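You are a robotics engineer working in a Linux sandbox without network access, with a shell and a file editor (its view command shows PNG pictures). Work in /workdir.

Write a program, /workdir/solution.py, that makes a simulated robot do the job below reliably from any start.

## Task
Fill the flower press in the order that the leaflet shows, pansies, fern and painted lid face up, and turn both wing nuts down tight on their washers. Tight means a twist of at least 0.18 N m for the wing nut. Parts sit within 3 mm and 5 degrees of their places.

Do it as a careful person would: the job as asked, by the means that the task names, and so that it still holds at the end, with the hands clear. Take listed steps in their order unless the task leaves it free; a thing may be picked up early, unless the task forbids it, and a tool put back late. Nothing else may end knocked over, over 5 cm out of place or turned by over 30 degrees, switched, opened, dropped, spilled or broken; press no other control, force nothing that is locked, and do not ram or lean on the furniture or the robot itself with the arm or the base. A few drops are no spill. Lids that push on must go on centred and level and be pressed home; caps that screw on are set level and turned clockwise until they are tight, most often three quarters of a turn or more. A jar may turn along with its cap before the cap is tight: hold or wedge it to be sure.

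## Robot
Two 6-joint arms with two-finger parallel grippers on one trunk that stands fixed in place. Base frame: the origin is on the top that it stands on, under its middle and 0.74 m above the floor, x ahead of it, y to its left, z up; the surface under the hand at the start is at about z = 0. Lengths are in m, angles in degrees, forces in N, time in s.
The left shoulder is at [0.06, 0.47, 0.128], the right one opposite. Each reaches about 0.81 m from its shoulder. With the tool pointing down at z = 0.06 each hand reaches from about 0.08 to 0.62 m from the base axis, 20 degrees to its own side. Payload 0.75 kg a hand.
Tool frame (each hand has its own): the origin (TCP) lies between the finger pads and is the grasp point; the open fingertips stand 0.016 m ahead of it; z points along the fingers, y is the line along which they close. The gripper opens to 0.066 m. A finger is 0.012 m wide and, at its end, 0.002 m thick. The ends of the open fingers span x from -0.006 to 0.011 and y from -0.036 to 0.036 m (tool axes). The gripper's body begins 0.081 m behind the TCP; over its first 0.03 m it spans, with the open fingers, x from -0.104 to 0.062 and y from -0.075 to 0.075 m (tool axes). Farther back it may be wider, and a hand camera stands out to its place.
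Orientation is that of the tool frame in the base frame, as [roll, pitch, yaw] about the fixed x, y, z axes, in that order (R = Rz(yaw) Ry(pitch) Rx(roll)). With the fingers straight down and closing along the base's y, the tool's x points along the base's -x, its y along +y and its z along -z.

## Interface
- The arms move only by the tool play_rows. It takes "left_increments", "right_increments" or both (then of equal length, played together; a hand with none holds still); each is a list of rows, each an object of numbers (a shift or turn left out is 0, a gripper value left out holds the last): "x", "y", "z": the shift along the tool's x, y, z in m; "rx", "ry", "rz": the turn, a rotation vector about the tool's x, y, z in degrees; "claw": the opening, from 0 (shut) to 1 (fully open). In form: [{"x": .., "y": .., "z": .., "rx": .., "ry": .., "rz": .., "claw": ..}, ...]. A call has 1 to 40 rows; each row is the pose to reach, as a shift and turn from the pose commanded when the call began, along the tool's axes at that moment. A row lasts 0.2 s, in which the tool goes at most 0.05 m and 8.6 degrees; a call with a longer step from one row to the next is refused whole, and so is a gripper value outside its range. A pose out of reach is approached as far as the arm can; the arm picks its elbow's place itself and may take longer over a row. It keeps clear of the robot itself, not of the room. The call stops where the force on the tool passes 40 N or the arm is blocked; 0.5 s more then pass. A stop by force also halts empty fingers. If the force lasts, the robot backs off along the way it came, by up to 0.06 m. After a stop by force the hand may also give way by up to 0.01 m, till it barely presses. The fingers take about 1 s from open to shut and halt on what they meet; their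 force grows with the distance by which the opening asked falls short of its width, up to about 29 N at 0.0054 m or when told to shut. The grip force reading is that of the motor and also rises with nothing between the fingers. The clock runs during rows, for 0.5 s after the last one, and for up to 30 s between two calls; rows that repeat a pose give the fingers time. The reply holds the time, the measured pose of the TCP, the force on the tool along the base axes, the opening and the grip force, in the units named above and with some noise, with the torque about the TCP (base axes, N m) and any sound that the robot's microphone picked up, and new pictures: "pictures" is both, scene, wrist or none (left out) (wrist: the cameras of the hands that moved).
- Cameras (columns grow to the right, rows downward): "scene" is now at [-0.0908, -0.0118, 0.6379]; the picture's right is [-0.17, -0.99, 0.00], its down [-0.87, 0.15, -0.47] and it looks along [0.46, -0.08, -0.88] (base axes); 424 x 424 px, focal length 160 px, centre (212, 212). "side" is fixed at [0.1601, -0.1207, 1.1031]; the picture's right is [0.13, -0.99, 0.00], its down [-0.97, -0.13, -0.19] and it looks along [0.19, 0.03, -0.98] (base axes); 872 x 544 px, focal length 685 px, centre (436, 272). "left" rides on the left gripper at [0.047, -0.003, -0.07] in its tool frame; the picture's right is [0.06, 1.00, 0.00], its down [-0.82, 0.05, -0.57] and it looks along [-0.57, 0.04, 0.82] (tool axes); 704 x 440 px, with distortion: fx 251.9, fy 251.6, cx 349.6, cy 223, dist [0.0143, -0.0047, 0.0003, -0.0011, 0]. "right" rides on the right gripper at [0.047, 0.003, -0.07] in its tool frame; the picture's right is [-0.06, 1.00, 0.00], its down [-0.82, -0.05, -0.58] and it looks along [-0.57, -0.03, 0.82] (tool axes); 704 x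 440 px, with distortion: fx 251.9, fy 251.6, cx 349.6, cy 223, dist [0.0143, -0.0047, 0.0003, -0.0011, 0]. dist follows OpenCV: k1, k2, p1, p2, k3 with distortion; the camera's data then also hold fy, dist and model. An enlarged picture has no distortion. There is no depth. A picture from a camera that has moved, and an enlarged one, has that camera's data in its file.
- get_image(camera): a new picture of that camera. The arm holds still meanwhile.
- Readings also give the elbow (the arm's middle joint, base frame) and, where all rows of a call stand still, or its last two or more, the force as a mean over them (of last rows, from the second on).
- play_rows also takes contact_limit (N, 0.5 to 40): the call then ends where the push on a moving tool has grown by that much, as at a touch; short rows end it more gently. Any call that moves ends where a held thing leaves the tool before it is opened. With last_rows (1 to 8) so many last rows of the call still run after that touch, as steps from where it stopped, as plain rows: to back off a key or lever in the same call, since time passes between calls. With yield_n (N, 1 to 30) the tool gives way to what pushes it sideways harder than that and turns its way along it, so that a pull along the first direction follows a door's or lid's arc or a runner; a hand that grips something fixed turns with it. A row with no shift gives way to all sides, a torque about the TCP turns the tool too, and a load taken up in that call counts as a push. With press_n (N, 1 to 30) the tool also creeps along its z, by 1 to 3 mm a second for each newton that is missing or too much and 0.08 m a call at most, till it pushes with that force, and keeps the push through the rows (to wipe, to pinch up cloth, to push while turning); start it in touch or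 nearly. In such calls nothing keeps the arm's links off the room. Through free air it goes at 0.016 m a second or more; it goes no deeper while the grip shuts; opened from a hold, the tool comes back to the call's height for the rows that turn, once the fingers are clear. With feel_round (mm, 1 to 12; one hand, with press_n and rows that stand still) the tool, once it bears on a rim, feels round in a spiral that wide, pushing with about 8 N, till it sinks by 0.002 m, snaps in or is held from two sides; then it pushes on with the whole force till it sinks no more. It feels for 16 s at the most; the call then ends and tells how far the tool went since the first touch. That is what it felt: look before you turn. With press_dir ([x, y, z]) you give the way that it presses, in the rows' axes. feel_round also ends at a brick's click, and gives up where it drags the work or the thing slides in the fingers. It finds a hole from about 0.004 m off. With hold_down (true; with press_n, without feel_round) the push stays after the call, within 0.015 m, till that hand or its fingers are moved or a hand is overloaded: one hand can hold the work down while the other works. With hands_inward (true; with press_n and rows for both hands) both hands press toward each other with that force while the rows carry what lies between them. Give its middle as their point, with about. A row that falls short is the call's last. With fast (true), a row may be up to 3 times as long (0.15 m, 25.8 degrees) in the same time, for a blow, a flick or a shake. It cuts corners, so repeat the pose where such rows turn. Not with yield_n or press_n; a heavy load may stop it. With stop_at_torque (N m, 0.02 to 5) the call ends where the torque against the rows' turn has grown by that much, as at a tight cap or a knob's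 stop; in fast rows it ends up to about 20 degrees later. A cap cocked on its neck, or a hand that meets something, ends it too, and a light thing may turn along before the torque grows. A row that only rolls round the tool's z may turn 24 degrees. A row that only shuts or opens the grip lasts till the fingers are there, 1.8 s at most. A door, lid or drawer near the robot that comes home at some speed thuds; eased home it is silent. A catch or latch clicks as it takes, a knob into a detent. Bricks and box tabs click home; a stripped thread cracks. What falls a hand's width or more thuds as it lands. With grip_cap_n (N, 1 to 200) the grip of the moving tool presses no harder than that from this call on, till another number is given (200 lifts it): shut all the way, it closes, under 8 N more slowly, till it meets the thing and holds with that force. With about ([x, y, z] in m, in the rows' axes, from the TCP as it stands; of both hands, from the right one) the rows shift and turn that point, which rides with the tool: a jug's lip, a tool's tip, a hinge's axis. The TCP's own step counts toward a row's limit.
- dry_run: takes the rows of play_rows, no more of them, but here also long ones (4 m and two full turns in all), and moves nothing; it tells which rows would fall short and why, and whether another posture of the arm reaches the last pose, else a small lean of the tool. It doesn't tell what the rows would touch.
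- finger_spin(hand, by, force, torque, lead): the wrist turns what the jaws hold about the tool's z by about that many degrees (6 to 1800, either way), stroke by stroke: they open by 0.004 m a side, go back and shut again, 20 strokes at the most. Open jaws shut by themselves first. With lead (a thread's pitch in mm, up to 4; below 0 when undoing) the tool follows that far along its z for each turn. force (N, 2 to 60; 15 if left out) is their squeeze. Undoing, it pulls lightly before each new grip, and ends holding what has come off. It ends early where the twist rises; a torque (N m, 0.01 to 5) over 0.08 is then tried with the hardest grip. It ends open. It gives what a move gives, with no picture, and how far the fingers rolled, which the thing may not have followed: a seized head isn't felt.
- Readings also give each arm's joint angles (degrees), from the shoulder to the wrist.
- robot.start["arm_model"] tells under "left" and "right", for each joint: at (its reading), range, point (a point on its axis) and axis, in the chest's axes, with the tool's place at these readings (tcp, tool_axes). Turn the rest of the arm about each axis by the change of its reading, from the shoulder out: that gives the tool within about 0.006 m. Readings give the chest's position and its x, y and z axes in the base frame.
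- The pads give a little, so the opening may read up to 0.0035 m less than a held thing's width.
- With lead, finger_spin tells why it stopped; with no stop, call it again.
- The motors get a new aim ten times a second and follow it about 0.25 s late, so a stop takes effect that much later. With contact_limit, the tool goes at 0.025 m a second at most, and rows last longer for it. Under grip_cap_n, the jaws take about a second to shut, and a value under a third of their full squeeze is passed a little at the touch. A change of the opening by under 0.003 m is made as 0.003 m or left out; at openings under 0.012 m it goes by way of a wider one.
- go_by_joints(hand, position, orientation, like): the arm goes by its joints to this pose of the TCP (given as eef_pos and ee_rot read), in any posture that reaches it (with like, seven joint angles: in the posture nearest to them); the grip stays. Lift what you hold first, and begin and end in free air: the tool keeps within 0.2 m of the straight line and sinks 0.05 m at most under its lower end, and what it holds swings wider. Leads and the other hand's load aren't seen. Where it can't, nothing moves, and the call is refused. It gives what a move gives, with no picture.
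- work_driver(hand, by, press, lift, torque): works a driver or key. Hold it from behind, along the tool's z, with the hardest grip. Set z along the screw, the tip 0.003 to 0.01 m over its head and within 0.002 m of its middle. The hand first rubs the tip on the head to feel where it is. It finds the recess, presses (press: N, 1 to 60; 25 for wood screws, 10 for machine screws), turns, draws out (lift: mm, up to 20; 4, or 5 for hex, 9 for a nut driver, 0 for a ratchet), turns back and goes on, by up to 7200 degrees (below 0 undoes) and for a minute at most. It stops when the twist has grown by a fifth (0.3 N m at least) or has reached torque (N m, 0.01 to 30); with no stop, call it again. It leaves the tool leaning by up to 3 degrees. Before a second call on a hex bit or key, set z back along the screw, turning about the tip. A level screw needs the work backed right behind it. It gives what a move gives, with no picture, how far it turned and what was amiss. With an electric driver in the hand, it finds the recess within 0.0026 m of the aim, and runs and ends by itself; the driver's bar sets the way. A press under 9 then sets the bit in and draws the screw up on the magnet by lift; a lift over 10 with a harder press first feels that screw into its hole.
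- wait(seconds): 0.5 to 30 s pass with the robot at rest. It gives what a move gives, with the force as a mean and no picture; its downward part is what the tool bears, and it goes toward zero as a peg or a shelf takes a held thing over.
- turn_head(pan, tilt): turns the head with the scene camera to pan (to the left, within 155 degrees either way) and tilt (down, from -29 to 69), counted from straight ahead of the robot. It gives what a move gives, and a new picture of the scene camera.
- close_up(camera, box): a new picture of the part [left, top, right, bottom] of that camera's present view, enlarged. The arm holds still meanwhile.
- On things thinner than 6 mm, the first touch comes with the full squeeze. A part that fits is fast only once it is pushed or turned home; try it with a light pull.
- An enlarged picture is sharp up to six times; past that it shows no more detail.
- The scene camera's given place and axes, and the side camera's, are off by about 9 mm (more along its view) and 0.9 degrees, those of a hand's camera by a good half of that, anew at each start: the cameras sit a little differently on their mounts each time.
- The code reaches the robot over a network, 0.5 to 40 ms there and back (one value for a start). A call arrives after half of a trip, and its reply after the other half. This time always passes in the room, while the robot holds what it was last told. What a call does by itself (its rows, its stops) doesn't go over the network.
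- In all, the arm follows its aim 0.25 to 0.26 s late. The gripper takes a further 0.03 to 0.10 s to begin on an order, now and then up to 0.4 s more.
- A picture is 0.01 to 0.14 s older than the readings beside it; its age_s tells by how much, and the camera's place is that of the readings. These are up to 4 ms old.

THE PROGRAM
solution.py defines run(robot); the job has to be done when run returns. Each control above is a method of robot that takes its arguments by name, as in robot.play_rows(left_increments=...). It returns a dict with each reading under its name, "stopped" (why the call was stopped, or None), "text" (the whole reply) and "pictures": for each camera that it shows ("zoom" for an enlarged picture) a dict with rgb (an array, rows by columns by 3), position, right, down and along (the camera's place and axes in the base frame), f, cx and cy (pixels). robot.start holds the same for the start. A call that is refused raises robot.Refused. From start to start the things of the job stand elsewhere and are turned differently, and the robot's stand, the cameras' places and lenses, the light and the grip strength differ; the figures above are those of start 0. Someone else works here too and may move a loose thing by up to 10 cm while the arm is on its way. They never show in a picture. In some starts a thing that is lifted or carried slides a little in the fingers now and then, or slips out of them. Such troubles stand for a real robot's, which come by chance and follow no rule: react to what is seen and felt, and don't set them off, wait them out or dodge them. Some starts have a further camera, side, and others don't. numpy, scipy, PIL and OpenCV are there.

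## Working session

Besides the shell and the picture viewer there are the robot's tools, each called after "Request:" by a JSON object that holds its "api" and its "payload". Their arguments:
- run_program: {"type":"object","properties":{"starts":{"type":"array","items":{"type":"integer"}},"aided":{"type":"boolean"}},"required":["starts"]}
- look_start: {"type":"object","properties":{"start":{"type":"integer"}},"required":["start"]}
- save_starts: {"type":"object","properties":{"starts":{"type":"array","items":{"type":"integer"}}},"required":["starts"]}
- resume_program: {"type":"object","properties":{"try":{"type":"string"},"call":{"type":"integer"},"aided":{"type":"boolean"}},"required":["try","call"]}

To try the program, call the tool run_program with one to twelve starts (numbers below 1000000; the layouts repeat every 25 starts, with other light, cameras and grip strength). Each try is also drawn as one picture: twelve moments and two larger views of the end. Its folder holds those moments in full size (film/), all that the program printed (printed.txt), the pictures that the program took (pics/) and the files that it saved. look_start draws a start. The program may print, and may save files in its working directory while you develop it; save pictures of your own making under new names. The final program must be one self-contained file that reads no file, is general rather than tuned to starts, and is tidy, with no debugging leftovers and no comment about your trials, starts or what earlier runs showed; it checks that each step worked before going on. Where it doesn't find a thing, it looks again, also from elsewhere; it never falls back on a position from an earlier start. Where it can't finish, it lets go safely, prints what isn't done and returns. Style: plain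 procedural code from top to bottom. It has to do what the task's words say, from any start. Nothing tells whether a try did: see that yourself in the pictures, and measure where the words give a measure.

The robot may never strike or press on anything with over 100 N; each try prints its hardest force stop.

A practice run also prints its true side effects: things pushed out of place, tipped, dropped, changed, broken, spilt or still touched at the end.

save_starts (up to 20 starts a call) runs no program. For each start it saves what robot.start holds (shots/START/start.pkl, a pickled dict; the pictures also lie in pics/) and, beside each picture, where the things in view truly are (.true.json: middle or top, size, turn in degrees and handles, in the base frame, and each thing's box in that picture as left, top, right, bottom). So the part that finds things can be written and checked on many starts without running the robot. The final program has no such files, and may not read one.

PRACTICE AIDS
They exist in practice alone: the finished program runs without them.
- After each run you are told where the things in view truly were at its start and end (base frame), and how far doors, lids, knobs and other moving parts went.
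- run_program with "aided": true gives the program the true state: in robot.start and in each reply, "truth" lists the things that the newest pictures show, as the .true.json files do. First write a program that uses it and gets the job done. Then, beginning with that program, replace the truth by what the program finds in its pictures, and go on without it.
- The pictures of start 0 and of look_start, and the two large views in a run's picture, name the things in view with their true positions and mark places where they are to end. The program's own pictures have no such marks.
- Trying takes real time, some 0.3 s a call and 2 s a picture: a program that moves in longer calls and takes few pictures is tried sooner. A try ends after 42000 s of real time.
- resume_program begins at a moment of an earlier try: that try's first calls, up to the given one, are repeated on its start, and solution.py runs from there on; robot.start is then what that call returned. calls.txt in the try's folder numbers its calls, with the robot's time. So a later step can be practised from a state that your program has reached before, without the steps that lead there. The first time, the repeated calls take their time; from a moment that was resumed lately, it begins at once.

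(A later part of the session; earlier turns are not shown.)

```bash
cd /workdir && cat src/p1_core.py
```

```text
"""Fill the flower press in the leaflet's order and turn both wing nuts tight.

Everything is measured in the frame of the project board (x away from the robot, y to the left, z up).
The grid printed on the board tells where a hand camera truly is, and that keeps each arm calibrated.
"""
import cv2
import numpy as np
from scipy import ndimage
from scipy.optimize import least_squares
from scipy.spatial.transform import Rotation

RAD = np.pi / 180
UP = np.array([0.0, 0.0, 1.0])

# The board: height of its top, half size, and the spacing and origin of its grid.
MAT = 0.013
BOARD = np.array([0.19, 0.44])
GRID = 0.0254
GRID_ORIGIN = np.array([-0.160, 0.420])

# The hand: full opening, and the corners of the open fingertips in the tool frame.
OPENING = 0.066
TIP = 0.016
TIP_CORNERS = np.array([[0.0082, -0.033, TIP], [-0.0018, -0.033, TIP], [0.0082, 0.033, TIP], [-0.0018, 0.033, TIP]])

# How far each joint rests behind its command after moving down or up its range; learnt further at work.
FRICTION_LAG = np.array([[-0.12, -2.2, -0.7, -0.1, -0.17, -0.12], [0.12, -0.15, 0.0, 0.1, 0.17, 0.12]]) * RAD
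LAG_RANGE = np.array([0.3, 1.0, 0.7, 0.35, 0.45, 0.4]) * RAD
SHOULDER, ELBOW = np.eye(6)[1:3]

# Spread of an arm's unknown errors: joint zeros, wrist sag, place of its foot, place and turn of its camera.
ERROR_SPREAD = np.r_[0.03, 0.01, 0.01, 0.04, 0.04, 0.04, 0.01, 0.01, 0.02, 0.02, 0.002, [0.006] * 3, [0.008] * 3]


class Setback(Exception):
    """A step did not work out; the message says what was seen or felt."""


# ---------------------------------------------------------------- geometry

def rot_y(a):
    return np.array([[np.cos(a), 0, np.sin(a)], [0, 1, 0], [-np.sin(a), 0, np.cos(a)]])


def rot_z(a):
    return np.array([[np.cos(a), -np.sin(a), 0], [np.sin(a), np.cos(a), 0], [0, 0, 1]])


def turn(vector):
    return cv2.Rodrigues(np.array(vector, float))[0]


def turn_vector(R):
    return Rotation.from_matrix(R).as_rotvec()


def wrap(value, period=2 * np.pi):
    return (value + period / 2) % period - period / 2


def norm(v):
    return np.linalg.norm(v, axis=-1)


def heading(v):
    return np.arctan2(v[1], v[0])


def tilt_of(R):
    return np.arccos(np.clip(R[2, 2], -1, 1))


def tool_down(yaw, lean=0.0):
    """Tool axes with the camera looking toward yaw and the fingers leaning that way by lean."""
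    return rot_z(yaw) @ rot_y(np.pi - lean)


def jacobian(function, x, step=1e-5):
    y = function(x)
    return y, np.column_stack([(function(x + step * e) - y) / step for e in np.eye(len(x))])


# ---------------------------------------------------------------- arm model

def make_arm(start, name):
    model = start["arm_model"][name]
    used = [0, 1, 3, 4, 5, 6]
    shoulder, elbow, wrist = (np.array(model["point"][j]) for j in (1, 3, 5))
    upper = elbow - shoulder
    side = np.sign(shoulder[1])
    outward = rot_z(-side * model["at"][0] * RAD)[:, 0]
    arm = dict(name=name, side=side, shoulder=shoulder + start["chest position"],
               lengths=(norm(upper), norm(wrist - elbow), norm(model["tcp"] - wrist)),
               crook=np.arctan2(upper @ outward, upper[2]) - model["at"][1] * RAD,
               limits=np.array(model["range"])[used] * RAD, lag=FRICTION_LAG.copy(),
               errors=np.zeros(len(ERROR_SPREAD)), spread=np.diag(ERROR_SPREAD ** 2), held=None, calibrated=False)
    p, R = read_pose(start, name)
    view = make_view(start["pictures"][name])
    arm["mount"] = (R.T @ (view["p"] - p), R.T @ view["R"])
    arm["q"] = inverse(arm, p, R)
    arm["aim"] = arm["q"].copy()
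    return arm


def read_pose(reply, name):
    R = Rotation.from_euler("xyz", reply[name + "_ee_rot"], degrees=True).as_matrix()
    return np.array(reply[name + "_eef_pos"], float), R


def forward(arm, q):
    """The pose that the robot reads for joint angles q, in its own frame."""
    upper, fore, hand = arm["lengths"]
    forearm = rot_z(q[0]) @ rot_y(q[1] + q[2])
    R = forearm @ rot_z(q[3]) @ rot_y(q[4]) @ rot_z(q[5])
    elbow = arm["shoulder"] + upper * (rot_z(q[0]) @ rot_y(q[1] + arm["crook"]))[:, 2]
    return elbow + fore * forearm[:, 2] + hand * R[:, 2], R


def inverse(arm, p, R):
    upper, fore, hand = arm["lengths"]
    d = p - hand * R[:, 2] - arm["shoulder"]
    bend = np.arccos(np.clip((d @ d - upper ** 2 - fore ** 2) / (2 * upper * fore), -1, 1))
    lift = np.arctan2(norm(d[:2]), d[2]) - np.arctan2(fore * np.sin(bend), upper + fore * np.cos(bend))
    W = (rot_z(heading(d)) @ rot_y(lift + bend)).T @ R
    return np.array([heading(d), lift - arm["crook"], bend + arm["crook"],
                     heading(W[:, 2]), tilt_of(W), np.arctan2(W[2, 1], -W[2, 0])])


def joint_errors(q, errors):
    forearm = rot_y(q[1] + q[2]) @ rot_z(q[3])
    moment = np.cross((forearm @ rot_y(q[4]))[:, 2], -UP)
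    return errors[:6] + [0, 0, 0, errors[6] * moment @ forearm[:, 2], errors[7] * moment @ forearm[:, 1], 0]


def hand_pose(w, arm, q=None, errors=None):
    """Where the tool truly is, on the board."""
    q = arm["q"] if q is None else q
    errors = arm["errors"] if errors is None else errors
    p, R = forward(arm, q + joint_errors(q, errors))
    origin, axes = w["board"]
    return axes.T @ (p + errors[8:11] - origin), axes.T @ R


def camera_mount(arm, errors):
    return arm["mount"][0] + errors[11:14], turn(errors[14:17]) @ arm["mount"][1]


def camera_pose(w, arm, q, errors):
    p, R = hand_pose(w, arm, q, errors)
    place, axes = camera_mount(arm, errors)
    return p + R @ place, R @ axes


def joints_for(w, arm, p, R):
    """The joint readings at which the tool truly has this pose on the board."""
    origin, axes = w["board"]
    q = inverse(arm, origin + axes @ p - arm["errors"][8:11], axes @ R)
    return q - joint_errors(q, arm["errors"])


def ease(w, arm, p, R):
    """The angle that is left to the nearest joint limit, stretched elbow or straight wrist."""
    q = joints_for(w, arm, p, R)
    room = np.minimum(q - arm["limits"][:, 0], arm["limits"][:, 1] - q).min() - 4 * RAD
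    return min(room, q[2] - arm["crook"] - 16 * RAD, q[4] - 15 * RAD)


def learn(arm, misfit, noise):
    """One Kalman step on the arm's errors, for a misfit that should be zero."""
    y, J = jacobian(misfit, arm["errors"])
    gain = arm["spread"] @ J.T @ np.linalg.inv(J @ arm["spread"] @ J.T + noise)
    arm["errors"] = arm["errors"] - gain @ y
    arm["spread"] = arm["spread"] - gain @ J @ arm["spread"]


# ---------------------------------------------------------------- moving

def take_readings(w, reply):
    for arm in w["arms"]:
        arm["q"] = inverse(arm, *read_pose(reply, arm["name"]))
        arm["joints"] = reply[arm["name"] + "_joint angles"]
        arm["gap"] = reply[arm["name"] + "_finger_gap"]
        arm["torque"] = np.array(reply[arm["name"] + "_ft_torque"])
    return reply


def play(w, arm, poses, claws=None, **options):
    """Send the tool through poses given in the robot's frame."""
    p0, R0 = forward(arm, arm["aim"])
    rows = []
    for i, (p, R) in enumerate(poses):
        values = np.r_[R0.T @ (p - p0), turn_vector(R0.T @ R) / RAD]
        rows.append(dict(zip(("x", "y", "z", "rx", "ry", "rz"), np.round(values, 6).tolist())))
        if claws is not None:
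            rows[-1]["claw"] = float(np.clip(claws[i] / OPENING, 0, 1))
    reply = take_readings(w, w["robot"].play_rows(**{arm["name"] + "_increments": rows}, **options))
    arm["aim"] = arm["q"].copy() if reply["stopped"] else inverse(arm, *poses[-1])
    return reply


def line(arm, start, end, speed):
    """Poses along the straight line between two sets of joint angles, easing in and out."""
    (p0, R0), (p1, _) = forward(arm, start), forward(arm, end)
    parts = [R0] + [forward(arm, start + (end - start) * s)[1] for s in (0.25, 0.5, 0.75, 1)]
    angle = 4 * max(norm(turn_vector(a.T @ b)) for a, b in zip(parts, parts[1:]))
    count = int(np.ceil(1.4 * max(norm(p1 - p0) / (0.2 * speed), angle / (8 * RAD), 0.1)))
    t = np.arange(1, count + 1) / count
    return [(p0 + (p1 - p0) * s, forward(arm, start + (end - start) * s)[1]) for s in t - 0.4 * np.sin(2 * np.pi * t) / (2 * np.pi)]


def drive(w, arm, poses):
    """Play any number of poses, and watch for stops and for the loss of what is held."""
    while poses:
        turned = np.cumsum([0] + [norm(turn_vector(a[1].T @ b[1])) for a, b in zip(poses, poses[1:40])])
        count = np.searchsorted(turned, 150 * RAD)
        reply, poses = play(w, arm, poses[:count]), poses[count:]
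        if reply["stopped"]:
            raise Setback(f"the {arm['name']} arm was stopped: {reply['stopped']}")
        if arm["held"] and arm["gap"] < arm["held"]["gap"] - 0.004:
            raise Setback(f"the {arm['held']['kind']} is no longer between the fingers")


def eased(arm, q, aim):
    """The command aim, but with shoulder and elbow amid their friction at the angles q, where they do not creep."""
    return np.where(SHOULDER + ELBOW, q + arm["lag"].mean(0), aim)


def step_joints(w, arm, goal, speed=0.15, rest=4, free=True):
    """Take up each joint's friction lag, then go straight to goal. In free air, ease off there and learn the lag."""
    need = goal - arm["q"]
    moving = abs(need) > 0.06 * RAD
    way = ((need > 0).astype(int), np.arange(6))
    idle = eased(arm, arm["q"], arm["aim"])
    taut, aim = (np.where(moving, q + arm["lag"][way], idle) for q in (arm["q"], goal))
    poses = line(arm, arm["aim"], taut, 0.23) + line(arm, taut, aim, speed) + [forward(arm, aim)] * rest
    drive(w, arm, poses + [forward(arm, eased(arm, goal, aim))] * (free and rest > 0))
    if free and rest > 0:
        seen = np.clip(aim - arm["q"], FRICTION_LAG[way] - LAG_RANGE, FRICTION_LAG[way] + LAG_RANGE)
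        arm["lag"][way] += moving * 0.4 * (seen - arm["lag"][way])


def reach(w, arm, p, R):
    if ease(w, arm, p, R) < -8 * RAD:
        raise Setback(f"the {arm['name']} arm does not reach {np.round(p, 3)}")
    return joints_for(w, arm, p, R)


def move(w, arm, p, R, speed=0.15, free=True):
    step_joints(w, arm, reach(w, arm, p, R), speed, free=free)


def dipped(w, arm, q, height):
    """The joint angles q, with the shoulder alone turned until the grasp point is at that height."""
    for _ in range(3):
        q = q + SHOULDER * (hand_pose(w, arm, q)[0][2] - height) / norm((forward(arm, q)[0] - arm["shoulder"])[:2])
    return q


def settle(w, arm, p, R, above, within, lever=0.03, slant=1.5 * RAD, tries=14):
    """Come to rest above a pose, so that a dip of the shoulder takes points within lever of the fingertips that close to theirs.

    Small misses are corrected by the wrist alone, which may slant the tool so much. Gives whether it got close enough.
    """
    def misses(q):
        now, axes = hand_pose(w, arm, dipped(w, arm, q, p[2]))
        return np.r_[(now + TIP * axes[:, 2] - p - TIP * R[:, 2])[:2], turn_vector(axes @ R.T)]

    hover = dipped(w, arm, reach(w, arm, p, R), p[2] + above)
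    for count in range(tries + 1):
        miss, J = jacobian(misses, arm["q"])
        level = -0.002 < hand_pose(w, arm)[0][2] - p[2] - above < 0.003
        if level and norm(miss[2:4]) < slant and np.hypot(norm(miss[:2]), lever * miss[4]) < within * (1 + count / 14):
            #D if within < 0.001: say('settled', count, miss[:2] * 1000, miss[2:] / RAD)
            return True
        goal = arm["q"] - np.r_[0, 0, 0, np.linalg.lstsq(J[[0, 1, 4], 3:], miss[[0, 1, 4]], rcond=None)[0]]
        if norm(miss[:2]) > 0.01 or norm(misses(goal)[2:4]) > 0.7 * slant:
            goal = hover
        if count < tries:
            step_joints(w, arm, goal if level else dipped(w, arm, goal, p[2] + above), 0.1)
    #D say('unsettled', miss[:2] * 1000, miss[2:] / RAD)
    return False


def dip(w, arm, height):
    """Go down a short way by the shoulder alone; the other joints rest, and so the line-up is kept."""
    step_joints(w, arm, dipped(w, arm, arm["q"], height), 0.04, free=False)
    if 0.0012 < hand_pose(w, arm)[0][2] - height < 0.0045:
        drive(w, arm, [forward(arm, arm["aim"] + dipped(w, arm, arm["q"], height) - arm["q"])] * 4)


def roll(w, arm, by, step=22.5 * RAD, **options):
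    """Turn the tool about its own axis, clockwise from above if by is positive. Gives why it was stopped, if it was."""
    angles = np.linspace(0, by / RAD, int(np.ceil(abs(by) / step)) + 1)[1:]
    rows = [dict(rz=float(angle)) for angle in np.r_[angles, angles[-1]]]
    reply = take_readings(w, w["robot"].play_rows(**{arm["name"] + "_increments": rows}, **options))
    arm["aim"] = arm["q"].copy() if reply["stopped"] else arm["aim"] + by * np.eye(6)[5]
    return reply["stopped"]


def set_fingers(w, arm, gap, force=200):
    here = forward(arm, eased(arm, arm["q"], arm["aim"]))
    play(w, arm, [here] * 3, [gap] * 3, grip_cap_n=force)


def fix_command(w, arm):
    """Rows count from the commanded pose, which is not read out: in free air, set it to a known one."""
    p, R = forward(arm, arm["aim"])
    angles = Rotation.from_matrix(R).as_euler("xyz", degrees=True)
    try:
        take_readings(w, w["robot"].go_by_joints(hand=arm["name"], position=p.tolist(), orientation=angles.tolist(), like=arm["joints"]))
    except w["robot"].Refused:
        pass


def park(w, arm):
    """Raise the arm out of the head camera's view, above its own end of the board."""
    p, R = forward(arm, arm["aim"])
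    spot = arm["shoulder"] + [0.18, 0, 0.2]
    if norm(p - spot) > 0.03:
        if p[2] < 0.14:
            rise(w, arm, 0.15)
        drive(w, arm, line(arm, arm["aim"], inverse(arm, spot, tool_down(0)), 0.22))
        fix_command(w, arm)


def rise(w, arm, height):
    """Go up to a height, drawing in toward the shoulder where the arm is too short."""
    p, R = hand_pose(w, arm)
    if p[2] < height - 0.004:
        goal = np.r_[p[:2], height]
        inward = w["board"][1].T @ -rot_z(arm["q"][0])[:, 0]
        while joints_for(w, arm, goal, R)[2] < arm["crook"] + 14 * RAD:
            goal = goal + 0.002 * inward
        step_joints(w, arm, joints_for(w, arm, goal, R), 0.1, rest=0)


# ---------------------------------------------------------------- cameras

def make_view(picture):
    focal = np.array([picture["f"], picture.get("fy", picture["f"])], float)
    centre = np.array([picture["cx"], picture["cy"]], float)
    rgb = np.ascontiguousarray(picture["rgb"], np.uint8)
    if "dist" in picture:
        K = np.array([[focal[0], 0, centre[0]], [0, focal[1], centre[1]], [0, 0, 1]])
        maps = cv2.initUndistortRectifyMap(K, np.array(picture["dist"], float), None, K, rgb.shape[1::-1], cv2.CV_32FC1)
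        rgb = cv2.remap(rgb, *maps, cv2.INTER_CUBIC, borderMode=cv2.BORDER_REPLICATE)
    axes = Rotation.from_matrix(np.column_stack([picture["right"], picture["down"], picture["along"]])).as_matrix()
    return dict(rgb=rgb, focal=focal, centre=centre, p=np.array(picture["position"], float), R=axes)


def project(view, points):
    d = (points - view["p"]) @ view["R"]
    return d[..., :2] / np.maximum(d[..., 2:], 1e-3) * view["focal"] + view["centre"]


def sight_lines(view, pixels):
    d = (pixels - view["centre"]) / view["focal"]
    return np.concatenate([d, np.ones_like(d[..., :1])], -1) @ view["R"].T


def on_level(view, pixels, z):
    d = sight_lines(view, pixels)
    return view["p"] + d * (z - view["p"][2]) / d[..., 2:]


def tones(rgb, blur=1.0):
    """Blueness, greenness and lightness of each pixel, as logarithms."""
    log = np.log(cv2.GaussianBlur(rgb.astype(np.float32), (0, 0), blur) + 4)
    return log[..., 2] - log[..., 0], log[..., 1] - (log[..., 0] + log[..., 2]) / 2, log.mean(-1)


def mat_pixels(rgb):
    blue, green, light = tones(rgb)
    rough = (blue > 0.15) & (blue < 0.9) & (abs(green) < 0.12) & (light > 4.0)
    if rough.sum() < 500:
        return rough & False
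    b, g, l = (np.median(t[rough]) for t in (blue, green, light))
    return (abs(blue - b) < 0.4 * b + 0.02) & (abs(green - g) < 0.05) & (light > l - 0.55) & (light < l + 0.45)


def shrink(mask, by):
    return cv2.erode(mask.astype(np.uint8), np.ones((2 * by + 1,) * 2, np.uint8), borderValue=0) > 0


def grow(mask, by):
    return cv2.dilate(mask.astype(np.uint8), cv2.getStructuringElement(cv2.MORPH_ELLIPSE, (2 * by + 1,) * 2)) > 0


def biggest_outline(mask):
    outlines = cv2.findContours(mask.astype(np.uint8), cv2.RETR_EXTERNAL, cv2.CHAIN_APPROX_NONE)[0]
    if not outlines:
        raise Setback("the picture does not show what was looked for")
    return max(outlines, key=cv2.contourArea)[:, 0]


def grid_points(view):
    """Points on the board's thin light lines, with the direction across each line."""
    mat = shrink(mat_pixels(view["rgb"]), 4)
    if mat.sum() < 500:
        return np.zeros((0, 2)), np.zeros((0, 2))
    gy, gx = np.gradient(cv2.GaussianBlur(view["rgb"].astype(np.float32).mean(-1), (0, 0), 1.3))
    (gxy, gxx), gyy = np.gradient(gx), np.gradient(gy, axis=0)
    weight = (np.maximum(np.hypot((gxx - gyy) / 2, gxy) - (gxx + gyy) / 2, 0) * mat) ** 2
    angle = np.arctan2(cv2.GaussianBlur(-2 * gxy * weight, (0, 0), 3), cv2.GaussianBlur((gyy - gxx) * weight, (0, 0), 3)) / 2
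    nx, ny = np.cos(angle), np.sin(angle)
    crest = -(gxx * nx * nx + 2 * gxy * nx * ny + gyy * ny * ny)
    offset = (gx * nx + gy * ny) / np.maximum(crest, 1e-6)
    found = mat & (abs(offset) < 0.6) & (crest > max(3 * np.median(abs(gxx + gyy)[mat]), 0.15))
    across = np.stack([nx[found], ny[found]], -1)
    pixels = np.argwhere(found)[:, ::-1] + across * offset[found][:, None]
    d = sight_lines(view, pixels)
    steep = d[:, 2] < -0.4 * norm(d)
    return pixels[steep], across[steep]


def grid_coordinates(view, pixels, across):
    """For each line point: the board axis that it marks, its place on it, metres a pixel, and if it lines up."""
    d, R = sight_lines(view, pixels), view["R"]
    slope = (MAT - view["p"][2]) * (R[:2, :2] - d[:, :2, None] / d[:, 2, None, None] * R[2, :2])
    slope = slope / d[:, 2, None, None] / view["focal"][0]
    match = abs(np.einsum("nij,nj->ni", slope, across)) / norm(slope)
    pick = (np.arange(len(d)), match.argmax(1))
    return pick[1], on_level(view, pixels, MAT)[pick], norm(slope)[pick], match[pick] > 0.96


def level_by_lines(view, pixels, across, spread):
    """The camera's axes from the directions of the longer pieces of line."""
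    axis, _, _, good = grid_coordinates(view, pixels, across)
    normals, along, weights = [], [], []
    for a in (0, 1):
        some = pixels[good & (axis == a)]
        columns, rows = np.round(some).astype(int).T
        drawn = np.zeros(view["rgb"].shape[:2], bool)
        drawn[rows, columns] = True
        piece = ndimage.label(grow(drawn, 2))[0][rows, columns]
        for k in np.flatnonzero(np.bincount(piece, minlength=1) >= 14):
            points = some[piece == k]
            _, size, ways = np.linalg.svd(points - points.mean(0), full_matrices=False)
            if size[1] < 0.5 * np.sqrt(len(points)):
                normal = np.cross(*sight_lines(view, points.mean(0) + np.outer([0, 1], ways[0])))
                normals.append(normal / norm(normal))
                along.append(np.eye(3)[1 - a])
                weights.append(1 / ((0.6 / size[0]) ** 2 + 0.004 ** 2))
    change = np.zeros(3)
    for scale in (0.1, 0.06, 0.04, 0.03, 0.02, 0.015, 0.01) if len(normals) > 3 else ():
        turned = np.array(normals) @ turn(change).T
        miss, J = (turned * along).sum(1), np.cross(turned, along)
        weight = np.array(weights) / (1 + (miss / scale) ** 2) ** 2
        change -= np.linalg.solve(J.T * weight @ J + np.eye(3) / spread ** 2, J.T @ (miss * weight) + change / spread ** 2)
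    return turn(change) @ view["R"]


def place_by_grid(view, rough):
    """The view with its camera's true pose and that pose's covariance, or None where too little grid shows."""
    pixels, across = grid_points(view)
    if len(pixels) < 200:
        return None
    fit = dict(view)
    if rough:
        fit["R"] = level_by_lines(view, pixels, across, 0.04)
        axis, place, size, good = grid_coordinates(fit, pixels, across)
        height = view["p"][2] - MAT
        heights = height + np.arange(-0.02, 0.02, 0.0005)
        beats = np.exp(2j * np.pi * np.outer(heights / height, place - view["p"][axis]) / GRID) * good / (1 + (size / 0.0008) ** 2)
        sums = np.array([beats[:, axis == a].sum(1) for a in (0, 1)])
        best = abs(sums).sum(0).argmax()
        shift = wrap(GRID_ORIGIN - np.angle(sums[:, best]) * GRID / (2 * np.pi) - view["p"][:2], GRID)
        fit["p"] = np.r_[view["p"][:2] + shift, MAT + heights[best]]
    pull = np.diag([1 / 0.001 ** 2] * 3 + [1 / 0.005 ** 2] * 3) * (0.01 if rough else 2)
    for scale in (6, 4, 3, 2, 1.5, 1, 1, 1):
        axis, place, size, good = grid_coordinates(fit, pixels, across)
        d = sight_lines(fit, pixels)
        blur = np.hypot(size, 0.0004)
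        miss = wrap(place - GRID_ORIGIN[axis], GRID) / blur
        slide = np.eye(3)[axis] - np.outer(d[np.arange(len(d)), axis] / d[:, 2], UP)
        J = np.c_[slide, np.cross(d, slide) * (MAT - fit["p"][2]) / d[:, 2:]] / blur[:, None]
        good &= size < GRID / 8
        weight = good / (1 + (miss / scale) ** 2) ** 2
        info = J.T * weight @ J + pull
        moved = np.r_[fit["p"] - view["p"], turn_vector(fit["R"] @ view["R"].T)]
        change = -np.linalg.solve(info, J.T @ (miss * weight) + pull @ moved)
        fit["p"], fit["R"] = fit["p"] + change[:3], turn(change[3:]) @ fit["R"]
    on_line = good & (abs(miss) < 1)
    if on_line.sum() < max(150, 0.85 * good.sum()):
        return None
    return dict(fit, spread=10 * np.linalg.inv(info))


def learn_from_view(w, arm, q, view):
    def misfit(errors):
        p, R = camera_pose(w, arm, q, errors)
        return np.r_[p - view["p"], turn_vector(R @ view["R"].T)]

    arm["spread"][:6, :6] += np.diag([0.0003] * 3 + [0.001] * 3) ** 2
    learn(arm, misfit, view["spread"] + np.diag([0.0001] * 3 + [0.0007] * 3) ** 2)


def hand_picture(w, arm):
    view = make_view(w["robot"].get_image(camera=arm["name"])["pictures"][arm["name"]])
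    view["p"], view["R"] = camera_pose(w, arm, arm["q"], arm["errors"])
    return view


def look(w, arm):
    """A picture from the hand, with the camera's pose on the board."""
    take_readings(w, w["robot"].wait(seconds=0.5))
    view = hand_picture(w, arm)
    placed = place_by_grid(view, False) or place_by_grid(view, True)
    if placed and norm(placed["p"] - view["p"]) < 0.008:
        learn_from_view(w, arm, arm["q"], placed)
        view["p"], view["R"] = camera_pose(w, arm, arm["q"], arm["errors"])
    return view


def calibrate_hand(w, arm):
    """Learn the arm's errors from its fingertips and from the grid, as seen in several postures."""
    side, shots = arm["side"], []
    arm.update(errors=np.zeros(len(ERROR_SPREAD)), spread=np.diag(ERROR_SPREAD ** 2))
    for x, y, z, yaw, lean in ((-0.17, 0.30, 0.19, 0, 0), (-0.09, 0.27, 0.15, 100, 0), (-0.10, 0.20, 0.15, 30, 25),
                               (-0.14, 0.24, 0.15, 170, 0), (-0.10, 0.20, 0.15, -20, 0)):
        move(w, arm, np.array([x, side * y, z]), tool_down(-side * yaw * RAD, lean * RAD), speed=0.2)
        take_readings(w, w["robot"].wait(seconds=0.5))
        shots.append((arm["q"], hand_picture(w, arm)))

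    # The fingers are what stays dark in all of the pictures.
    grey = np.sort([view["rgb"].max(-1) for _, view in shots], axis=0)[-2].astype(np.float32)
    grey = cv2.resize(cv2.GaussianBlur(grey, (0, 0), 0.5), None, fx=4, fy=4, interpolation=cv2.INTER_CUBIC)
    middle, low = 4 * (shots[0][1]["centre"] + [0, 60]).astype(int)
    dark = grey < (np.median(grey[:low // 2]) + np.percentile(grey[low:], 25)) / 2
    corners = []
    for inward, left in ((1, 0), (-1, middle)):
        outline = (biggest_outline(dark[:low, left:left + middle]) + [left, 0] + 0.5) / 4 - 0.5
        corners += [outline[(outline @ way).argmax()] for way in ([inward * 0.85, -0.55], [inward, 0.12])]

    def corner_misfit(errors):
        place, axes = camera_mount(arm, errors)
        return (project(dict(shots[0][1], p=place, R=axes), TIP_CORNERS) - corners).ravel()

    for blur in (6, 1):
        learn(arm, corner_misfit, blur ** 2 * np.diag([0.5, 1, 0.5, 2.5] * 2) ** 2)

    # The board's corner in the first picture tells which line of the grid is which.
    used = 0
    for q, view in shots:
        view["p"], view["R"] = camera_pose(w, arm, q, arm["errors"])
        placed = place_by_grid(view, True)
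        if placed and not used:
            rim = on_level(placed, biggest_outline(shrink(grow(shrink(mat_pixels(view["rgb"]), 2), 4), 1)), MAT)
            corner = np.array([np.percentile(rim[:, 0], 1), side * np.percentile(side * rim[:, 1], 99)])
            placed["p"][:2] += GRID * np.round((BOARD * [-1, side] - corner) / GRID)
        if placed:
            learn_from_view(w, arm, q, dict(placed, spread=placed["spread"] * 100))
            learn_from_view(w, arm, q, placed)
            used += 1
        elif not used:
            break
    if used < 3:
        raise Setback(f"the {arm['name']} hand's camera does not show the board's grid")
    arm["calibrated"] = True


def head_picture(w, corners):
    """An enlarged picture from the head that takes in these points of the board."""
    pixels = project(w["head"], corners)
    middle, half = (pixels.min(0) + pixels.max(0)) / 2, np.ptp(pixels, axis=0).max() / 2 + 2
    size = np.array(w["head"]["rgb"].shape[1::-1])
    half = min(half, size.min() / 2)
    middle = np.clip(middle, half, size - half)
    reply = w["robot"].close_up(camera="scene", box=np.round(np.r_[middle - half, middle + half]).astype(int).tolist())
    return dict(make_view(reply["pictures"]["zoom"]), p=w["head"]["p"], R=w["head"]["R"])


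def find_board(w):
    """Find the board by its outline, and from then on place the head camera relative to it."""
    w["head"] = make_view(take_readings(w, w["robot"].turn_head(pan=-8, tilt=55))["pictures"]["scene"])
    rim = on_level(w["head"], biggest_outline(grow(shrink(mat_pixels(w["head"]["rgb"]), 1), 3)), MAT)
    middle = (rim.min(0) + rim.max(0)) / 2
    view = head_picture(w, middle + np.array([[x, y, 0] for x in (-0.24, 0.26) for y in (-0.52, 0.52)]))
    mat = mat_pixels(view["rgb"])
    near = abs(on_level(view, np.indices(mat.shape)[::-1].transpose(1, 2, 0), MAT) - middle)[..., :2] < BOARD + 0.07
    whole = np.zeros(mat.shape, np.uint8)
    cv2.fillPoly(whole, [biggest_outline(grow(shrink(mat & near.all(-1), 1), 8))], 1)
    cv2.fillPoly(whole, [cv2.convexHull(np.argwhere(grow(shrink(mat, 1), 2) & (whole > 0))[:, ::-1])], 2)
    outline = biggest_outline(whole == 2).astype(float)
    (x, y), _, angle = cv2.minAreaRect(on_level(view, outline, MAT)[:, :2].astype(np.float32))
    origin, axes = np.array([x, y, 0]), rot_z(wrap(angle, 90) * RAD)

    def placed(change):
        return dict(view, p=axes.T @ (view["p"] - origin) + change[:3], R=turn(change[3:]) @ axes.T @ view["R"])

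    def misfit(change):
        beyond = (abs(on_level(placed(change), outline, MAT)[:, :2]) - BOARD).max(1)
        return np.r_[beyond / 0.002, change / 0.02]

    fit = least_squares(misfit, np.zeros(6), loss="cauchy", x_scale=0.01)
    if np.mean(abs(fit.fun) < 2) < 0.7:
        raise Setback("the head camera does not show the project board")
    w["board"] = (origin, axes)
    w["head"].update(p=placed(fit.x)["p"], R=placed(fit.x)["R"])
```

```bash
cd /workdir && cat src/p2_vision.py
```

```text
# ---------------------------------------------------------------- the parts

def block(x, y, z):
    return np.array([[a, b, c] for a in x for b in y for c in z], float)


def disc(radius, z, x=0.0, count=24):
    angles = np.arange(count) * 2 * np.pi / count
    return np.array([[x + radius * np.cos(a), radius * np.sin(a), c] for a in angles for c in z])


def plate(thickness, *colours):
    rims = [disc(0.004, [thickness], x) for x in (-STUD, STUD)]
    return dict(solids=[block(np.linspace(-0.095, 0.095, 11), (-0.027, 0.027), (0, thickness))], rims=rims, width=0.054,
                height=thickness, colours=colours, cell=0.002, rests=[(0, rot_z(a * RAD)) for a in range(0, 180, 4)])


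# Each part has its origin in the middle of its underside. A rest is a height and turn at which it is looked for.
RISER = 0.021
STUD, STUD_TOP = 0.08, 0.074
HUB = 0.0069
WING = np.array([[6.8, 3.2], [14, 6.2], [17.6, 15.1], [14.8, 19.8], [10.3, 18.8], [5.3, 10.2]]) / 1000
NUT_RESTS = ([(0, rot_z(a * RAD)) for a in range(0, 180, 15)]
             + [(z, rot_z(a * RAD) @ rot_y(pitch * RAD) @ rot_z(roll * RAD)) for a in range(0, 360, 15)
                for z, pitch, roll in ((HUB, 90, -16), (HUB, 90, 0), (HUB, 90, 16), (0.0102, 115, 0))])
PARTS = {
    "base": dict(plate(0.0165, "wood"), rims=[]),
    "card": plate(0.004, "wood"),
    "felt": plate(0.004, "red"),
    "pansies": plate(0.004, "pale", "purple"),
    "fern": plate(0.004, "pale", "leaf"),
    "lid": plate(0.012, "teal", "petal"),
    "washer": dict(solids=[disc(0.012, [0.003])], rims=[disc(0.0038, [0.003])], width=0.024, height=0.003, colours=("steel",),
                   cell=0.001, rests=[(0, np.eye(3))]),
    "nut": dict(solids=[disc(HUB, (0, 0.0096))] + [np.array([[x, s * r, z] for r, z in WING for x in (-0.0015, 0.0015)]) for s in (-1, 1)],
                rims=[], width=2 * WING[2, 0], height=WING[:, 1].max(), colours=("brass",), cell=0.001, rests=NUT_RESTS),
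    "studs": dict(solids=[np.r_[disc(0.0029, np.linspace(0.054, STUD_TOP - 0.0015, 3), x), disc(0.0019, [STUD_TOP], x)] for x in (-STUD, STUD)],
                  rims=[disc(0.0022, [STUD_TOP], x) for x in (-STUD, STUD)], colours=("steel",), open_below=0.056),
}
PRINTS = dict(pansies="purple", fern="leaf", lid="petal")

# The layers in the leaflet's order, and the press as one body at each stage of its filling.
LEAFLET = ["card", "pansies", "felt", "card", "fern", "felt", "card", "lid"]
STAGES = ["base"] + [f"press filled to layer {n + 1}" for n in range(len(LEAFLET))]
for below, stage, layer in zip(STAGES, STAGES[1:], LEAFLET):
    PARTS[stage] = dict(plate(PARTS[below]["height"] + PARTS[layer]["height"], *{*PARTS[below]["colours"], *PARTS[layer]["colours"]}), rims=[])
FILLED = STAGES[-1]


def is_plate(kind):
    return kind not in ("washer", "nut")


def placed_solids(kind, p, R):
    return [p + solid @ R.T for solid in PARTS[kind]["solids"]]


def finger_solids(gap):
    return [np.r_[block((-0.002, 0.0082), side * (gap / 2 + np.array([0, 0.002])), [TIP]),
                  block((-0.026, 0.032), side * (gap / 2 + np.array([0, 0.009])), [-0.045]),
                  block((-0.02, 0.02), [side * (gap / 2 + 0.024)], (-0.045, -0.065))] for side in (-1, 1)]


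# ---------------------------------------------------------------- finding and measuring parts

def ramp(value, low, high):
    return np.clip((value - low) / (high - low), 0, 1)


def study(view, camera):
    """Add to a view how well each pixel fits each colour, judged against the board as this camera shows it."""
    mat = shrink(mat_pixels(view["rgb"]), 2)
    blue, green, light = tones(view["rgb"], 0.7)
    if mat.mean() > 0.08 or "mat" not in camera:
        camera["mat"] = [np.median(t[mat]) for t in (blue, green, light)]
    blue, green, light = (t - m for t, m in zip((blue, green, light), camera["mat"]))
    warm, cool, lit = ramp(blue, -0.5, -0.68), ramp(blue, -0.3, -0.1), ramp(light, -1.2, -0.8)
    grey = ramp(blue, -0.12, -0.26) * ramp(blue, -0.72, -0.58) * ramp(abs(green), 0.16, 0.09)
    view["colours"] = dict(
        mat=ramp(np.hypot(blue, 2 * green), 0.34, 0.18), wood=warm * ramp(abs(green - 0.05), 0.18, 0.11) * lit,
        brass=ramp(blue, -0.35, -0.55) * ramp(green + 0.1 * blue, -0.02, 0.02) * ramp(green, 0.36, 0.28), red=warm * ramp(green, -0.1, -0.2),
        teal=cool * ramp(green, 0.12, 0.24), purple=cool * ramp(green, -0.08, -0.18), leaf=ramp(blue, -0.28, -0.42) * ramp(green, 0.16, 0.26),
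        pale=ramp(blue, -0.12, -0.24) * ramp(blue, -0.78, -0.66) * ramp(light, 0.28, 0.44),
        petal=ramp(green, 0.14, 0.06) * ramp(light, 0.2, 0.4), steel=grey * ramp(light, -0.8, -0.5))
    view["light"], view["green"] = light, green
    beyond = abs(on_level(view, np.indices(mat.shape)[::-1].transpose(1, 2, 0), MAT)[..., :2]) > BOARD - 0.003
    view["table"] = beyond.any(-1) & (view["colours"]["wood"] > 0.3)
    view["smooth"] = cv2.GaussianBlur(view["rgb"].astype(np.float32), (0, 0), 0.6)
    view["seen"] = shrink(np.ones(mat.shape, bool), 3)
    return view


def hull(view, solid):
    """The corners of a convex solid that make its outline in a view, in order, and their pixels."""
    solid = solid[(solid - view["p"]) @ view["R"][:, 2] > 0.008]
    pixels = project(view, solid)
    order = cv2.convexHull(pixels.astype(np.float32), returnPoints=False)[:, 0] if len(solid) > 2 else []
    return solid[order], pixels[order]


def silhouette(view, solids):
    mask = np.zeros(view["rgb"].shape[:2], np.uint8)
    for solid in solids:
        pixels = hull(view, solid)[1]
        if len(pixels):
            cv2.fillConvexPoly(mask, np.round(pixels * 8).astype(np.int32), 1, shift=3)
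    return mask > 0


def without(view, solids):
    return dict(view, seen=view["seen"] & ~grow(silhouette(view, solids), 3))


def sample(image, pixels):
    pixels = pixels.astype(np.float32)
    return cv2.remap(image.astype(np.float32, copy=False), pixels[..., 0], pixels[..., 1], cv2.INTER_LINEAR)


def likeness(view, kind):
    return np.max([view["colours"][colour] for colour in PARTS[kind]["colours"]], axis=0)


def level_grid(centre, half, cell, z):
    x, y = (c + cell * np.arange(-round(h / cell), round(h / cell) + 1) for c, h in zip(centre, half))
    return np.stack(np.broadcast_arrays(x[None], y[:, None], z), -1)


def search(view, kind, centre, half, least):
    """Rough poses, with their scores, at which a part lying at centre's height and within half of it matches the view."""
    part = PARTS[kind]
    cell, level = part["cell"], centre[2] + (0.008 if kind == "nut" else part["height"])
    pad = int(max(norm(solid).max() for solid in part["solids"]) * 1.15 / cell) + 5
    grid = level_grid(centre[:2], np.array([half, half]) + pad * cell, cell, level)
    pixels = project(view, grid)
    seen = sample(view["seen"] & ~(view["table"] & ("wood" in part["colours"])), pixels)
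    match = seen * (2 * sample(likeness(view, kind), pixels) - 1)
    if (match > 0).sum() < 60:
        return []
    ray = np.r_[centre[:2], level] - view["p"]
    found = []
    for lift, R in part["rests"]:
        z, inside = centre[2] + lift, np.zeros((2 * pad + 1,) * 2, np.uint8)
        for k, solid in enumerate(part["solids"] + part["rims"]):
            solid = solid @ R.T + z * UP
            flat = (solid[:, :2] - np.outer(solid[:, 2] - level, ray[:2] / ray[2])) / cell + pad
            cv2.fillConvexPoly(inside, cv2.convexHull(np.round(flat * 8).astype(np.int32)), int(k < len(part["solids"])), shift=3)
        ring = grow(inside, 3) & (inside == 0)
        pattern = (inside / inside.sum() - ring / ring.sum()).astype(np.float32)
        score = cv2.matchTemplate(match, pattern, cv2.TM_CCORR) / np.maximum(cv2.matchTemplate(seen, abs(pattern), cv2.TM_CCORR), 1.3)
        peaks = (score > least) & (score == cv2.dilate(score, np.ones((9, 9), np.uint8)))
        found += [(score[i, j], np.r_[grid[i + pad, j + pad, :2], z], R) for i, j in np.argwhere(peaks)]
    return sorted(found, key=lambda f: -f[0])


def outline(view, kind, p, R):
    """Points along the part's visible outline, and the way out of the part in the picture."""
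    part = PARTS[kind]
    loops = [hull(view, solid) for solid in placed_solids(kind, p, R)]
    count = len(loops)
    loops += [hull(view, p + rim @ R.T) for rim in part["rims"]]
    points, ways = [np.zeros((0, 3))], [np.zeros((0, 2))]
    for k, (corners, pixels) in enumerate(loops):
        if len(corners) < 3:
            continue
        sides = np.roll(pixels, -1, 0) - pixels
        ends = np.r_[0, np.cumsum(np.minimum(norm(sides), 900))]
        marks = np.arange(0.5, ends[-1], 4 if count == 1 and k == 0 and ends[-1] > 400 else 1.2)
        i = np.searchsorted(ends, marks) - 1
        some = corners[i] + (np.roll(corners, -1, 0) - corners)[i] * ((marks - ends[i]) / np.diff(ends)[i])[:, None]
        way = sides[i][:, ::-1] * [1, -1] / norm(sides[i])[:, None] * (1 if k < count else -1)
        keep = (some - p) @ R[:, 2] > part.get("open_below", -1)
        for _, other in loops[:k] + loops[k + 1:count] if k < count else ():
            if len(other) > 2:
                outward = (np.roll(other, -1, 0) - other)[:, ::-1] * [1, -1]
                keep &= (((project(view, some) + 1.5 * way)[:, None] - other) * outward).sum(-1).max(1) > 0
        points.append(some[keep])
        ways.append(way[keep])
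    points, ways = np.concatenate(points), np.concatenate(ways)
    shown = sample(view["seen"], project(view, points)[None])[0] > 0.9 if len(points) else []
    return points[shown], ways[shown]


def edges(view, like, pixels, ways, span):
    """How far along each way the part's edge lies, and how clear that edge is."""
    steps = np.arange(-span - 3, span + 3.1, 0.5)
    lines = pixels[:, None] + steps[:, None] * ways[:, None]
    colour, like, seen = sample(view["smooth"], lines), sample(like, lines), sample(view["seen"], lines)
    slope = norm(np.gradient(colour, 0.5, axis=1)) / (colour.mean(-1).mean(1, keepdims=True) + 20)
    slope = ndimage.gaussian_filter1d(slope, 1, axis=1)
    like = ndimage.uniform_filter1d(like, 4, axis=1)
    before, after, middle = like[:, 2:-10], like[:, 10:-2], slope[:, 6:-6]
    crest = (middle >= slope[:, 5:-7]) & (middle > slope[:, 7:-5]) & (seen[:, 6:-6] > 0.9)
    clear = crest * np.sqrt(middle) * ramp(middle, 0.015, 0.04) * (0.1 + before) * (0.3 + np.maximum(before - after, 0))
    rows, best = np.arange(len(lines)), (clear * np.exp(-0.7 * (steps[6:-6] / span) ** 2)).argmax(1)
    a, b, c = (slope[rows, best + 6 + k] for k in (-1, 0, 1))
    offset = steps[best + 6] + 0.5 * np.clip((c - a) / (2 * np.maximum(2 * b - a - c, 1e-9)), -0.5, 0.5)
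    return offset, np.minimum(clear[rows, best] / 0.2, 1)


def freedom(x=0.0, z=0.0, tilt=0.0, yaw=0.0):
    """The ways in which a pose may be off, as columns: shift, and turn about the part's origin."""
    return np.diag([x, x, z, tilt * RAD, tilt * RAD, yaw * RAD])


def fit_outline(view, kind, p, R, free, slack):
    """Fit a pose that is within about slack of the part to its edges. Gives the pose and the share of edge found."""
    like, amounts, start = likeness(view, kind), np.zeros(free.shape[1]), (p, R)
    widest = float(np.clip(slack * view["focal"][0] / norm(p - view["p"]), 3, 24))
    share = 0.0
    for span in np.round(np.r_[np.geomspace(widest, 3, 5), 2.5, 2.5] * 2) / 2:
        points, ways = outline(view, kind, p, R)
        if len(points) < 20:
            return p, R, 0.0
        own, pixels = (points - p) @ R, project(view, points)
        offset, clear = edges(view, like, pixels, ways, span)
        for scale in span * np.array([0.8, 0.5, 0.3]):
            d = (p + own @ R.T - view["p"]) @ view["R"]
            pull = np.c_[ways, -(ways * d[:, :2]).sum(1) / d[:, 2]] @ view["R"].T * view["focal"][0] / d[:, 2:]
            J = np.c_[pull, np.cross(own @ R.T, pull)] @ free
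            miss = offset - ((project(view, p + own @ R.T) - pixels) * ways).sum(1)
            weight = clear / (1 + (miss / scale) ** 2) ** 2 / (6 * scale ** 2)
            amounts += np.linalg.solve(J.T * weight @ J + np.eye(len(amounts)), J.T @ (miss * weight) - amounts)
            change = free @ amounts
            p, R = start[0] + change[:3], turn(change[3:]) @ start[1]
        share = np.mean((abs(miss) < 1.3) * ramp(clear, 0.1, 0.4))
    return p, R, share


def overlap(view, kind, p, R):
    """How well the part's colour fills its outline and ends there: 1 at best."""
    inside = silhouette(view, placed_solids(kind, p, R))
    ring = grow(inside, int(np.clip(0.003 * view["focal"][0] / norm(p - view["p"]), 2, 8))) & ~inside & view["seen"]
    ring &= ~(view["table"] & ("wood" in PARTS[kind]["colours"]))
    inside &= view["seen"]
    if min(inside.sum(), ring.sum()) < 30:
        return 0.0
    like = likeness(view, kind)
    return like[inside].mean() - like[ring].mean()


def mean_in(view, image, solids):
    inside = silhouette(view, solids) & view["seen"]
    return image[inside].mean() if inside.sum() > 3 else np.nan


def shows_hole(view, kind, p, R, x):
    """Whether the part's colour gives way at one of its holes; None where that is out of sight."""
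    z = [PARTS[kind]["height"]]
    hole, face = (project(view, p + disc(radius, z, x) @ R.T)[None] for radius in (0.0015, 0.008))
    if sample(view["seen"], hole).min() < 0.9:
        return None
    change = [np.median(sample(image, face)) - np.percentile(sample(image, hole), 25) for image in (view["light"], likeness(view, kind))]
    return bool(max(change) > 0.25)


def is_plain(view, points):
    """Whether the hue is the same at all of these points that are in sight."""
    pixels = project(view, points)[None]
    hues = sample(view["green"], pixels)[sample(view["seen"], pixels) > 0.9]
    return len(hues) > 0 and np.ptp(np.percentile(hues, (15, 85))) < 0.05


def shows_studs(view, kind, p, R):
    heights = (PARTS[kind]["height"] + 0.002, max(MAT + STUD_TOP - p[2] - 0.006, 0.018))
    shafts = [mean_in(view, view["colours"]["steel"], [p + disc(0.002, heights, x) @ R.T]) for x in (-STUD, STUD)]
    return any(share > 0.4 for share in shafts) and not any(share < 0.2 for share in shafts)


def is_genuine(view, kind, p, R):
    """Tell a part from other things of its colour and size: by its face, its studs or its holes."""
    part = PARTS[kind]
    if not is_plate(kind):
        return kind == "nut" or is_plain(view, p + disc(0.008, [part["height"]]) @ R.T) and shows_hole(view, kind, p, R, 0) is not False
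    middle = [p + block((-0.05, 0.05), (-0.015, 0.015), [part["height"]]) @ R.T]
    if kind in PRINTS and not mean_in(view, view["colours"][PRINTS[kind]], middle) > 0.12:
        return False
    if kind in ("card", "felt") and mean_in(view, view["colours"]["pale"], middle) > 0.3:
        return False
    if kind in STAGES:
        return kind == FILLED or shows_studs(view, kind, p, R)
    return any(shows_hole(view, kind, p, R, x) for x in (-STUD, STUD))


def around(p, by):
    return [p + by * np.array(way) for way in ([0, 0, 0], [1, 0, 0], [-1, 0, 0], [0, 1, 0], [0, -1, 0])]


def measure(view, kind, centre, half):
    """The parts of a kind that a view shows within half of centre, each with its fitted pose and a score."""
    found, tried = [], []
    for _, p, R in search(view, kind, centre, half, 0.3):
        middle = p + R[:, 2] * PARTS[kind]["height"] / 2
        if sum(norm(middle - other) < PARTS[kind]["width"] / 2 for other in tried) >= (4 if kind == "nut" else 1):
            continue
        tried.append(middle)
        free = freedom(0.006, 0.006, 3, 6)
        if kind in STAGES:
            _, p, R = (search(view, kind, p, 0.02, 0.3) + [(0, p, R)])[0]
        if kind == "nut":
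            free = np.c_[freedom(0.003, 0.0003, 1.5, 10), np.r_[0, 0, 0, 15 * RAD * R[:, 2]]]
        guesses = [p, p - 0.008 * R[:, 0], p + 0.008 * R[:, 0]] if is_plate(kind) else around(p, 0.0015)
        p, R, share = max((fit_outline(view, kind, guess, R, free, 3 * PARTS[kind]["cell"]) for guess in guesses), key=lambda fit: fit[2])
        score = (overlap(view, kind, p, R) + share) / 2
        if score > 0.4 and is_genuine(view, kind, p, R):
            found.append(dict(kind=kind, p=p, R=R, score=score))
    return distinct(found)


def middle_of(thing):
    return thing["p"] + thing["R"][:, 2] * PARTS[thing["kind"]]["height"] / 2


def spine(thing):
    """Points along the middle of a part; all of it lies within about half its width of them."""
    reach = 0.07 * is_plate(thing["kind"])
    return middle_of(thing) + np.outer(np.linspace(-reach, reach, 15), thing["R"][:, 0])


def apart(a, b):
    return norm(spine(a)[:, None, :2] - spine(b)[:, :2]).min()


def distinct(things):
    kept = []
    for thing in sorted(things, key=lambda t: -t["score"]):
        if all(apart(thing, other) > PARTS[thing["kind"]]["width"] / 2 for other in kept):
            kept.append(thing)
    return kept


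def scan(views, kind, level):
    """All parts of a kind that lie at about that height on the board or by its near edge, in pictures of its two halves."""
    tiles = [(0, 0.22, 0.25)] if is_plate(kind) else [(x, y, 0.08) for x in (-0.3, -0.15, 0, 0.15) for y in (0.075, 0.225, 0.375)]
    found = [thing for view, side in zip(views, (1, -1)) for x, y, half in tiles
             for thing in measure(view, kind, np.array([x, side * y, level]), half)]
    return distinct([thing for thing in found if (abs(middle_of(thing)[:2]) < BOARD).all()
                     or thing["score"] > 0.7 and (abs(middle_of(thing)[:2] + [0.05, 0]) < BOARD + [0.08, 0.03]).all()])
```

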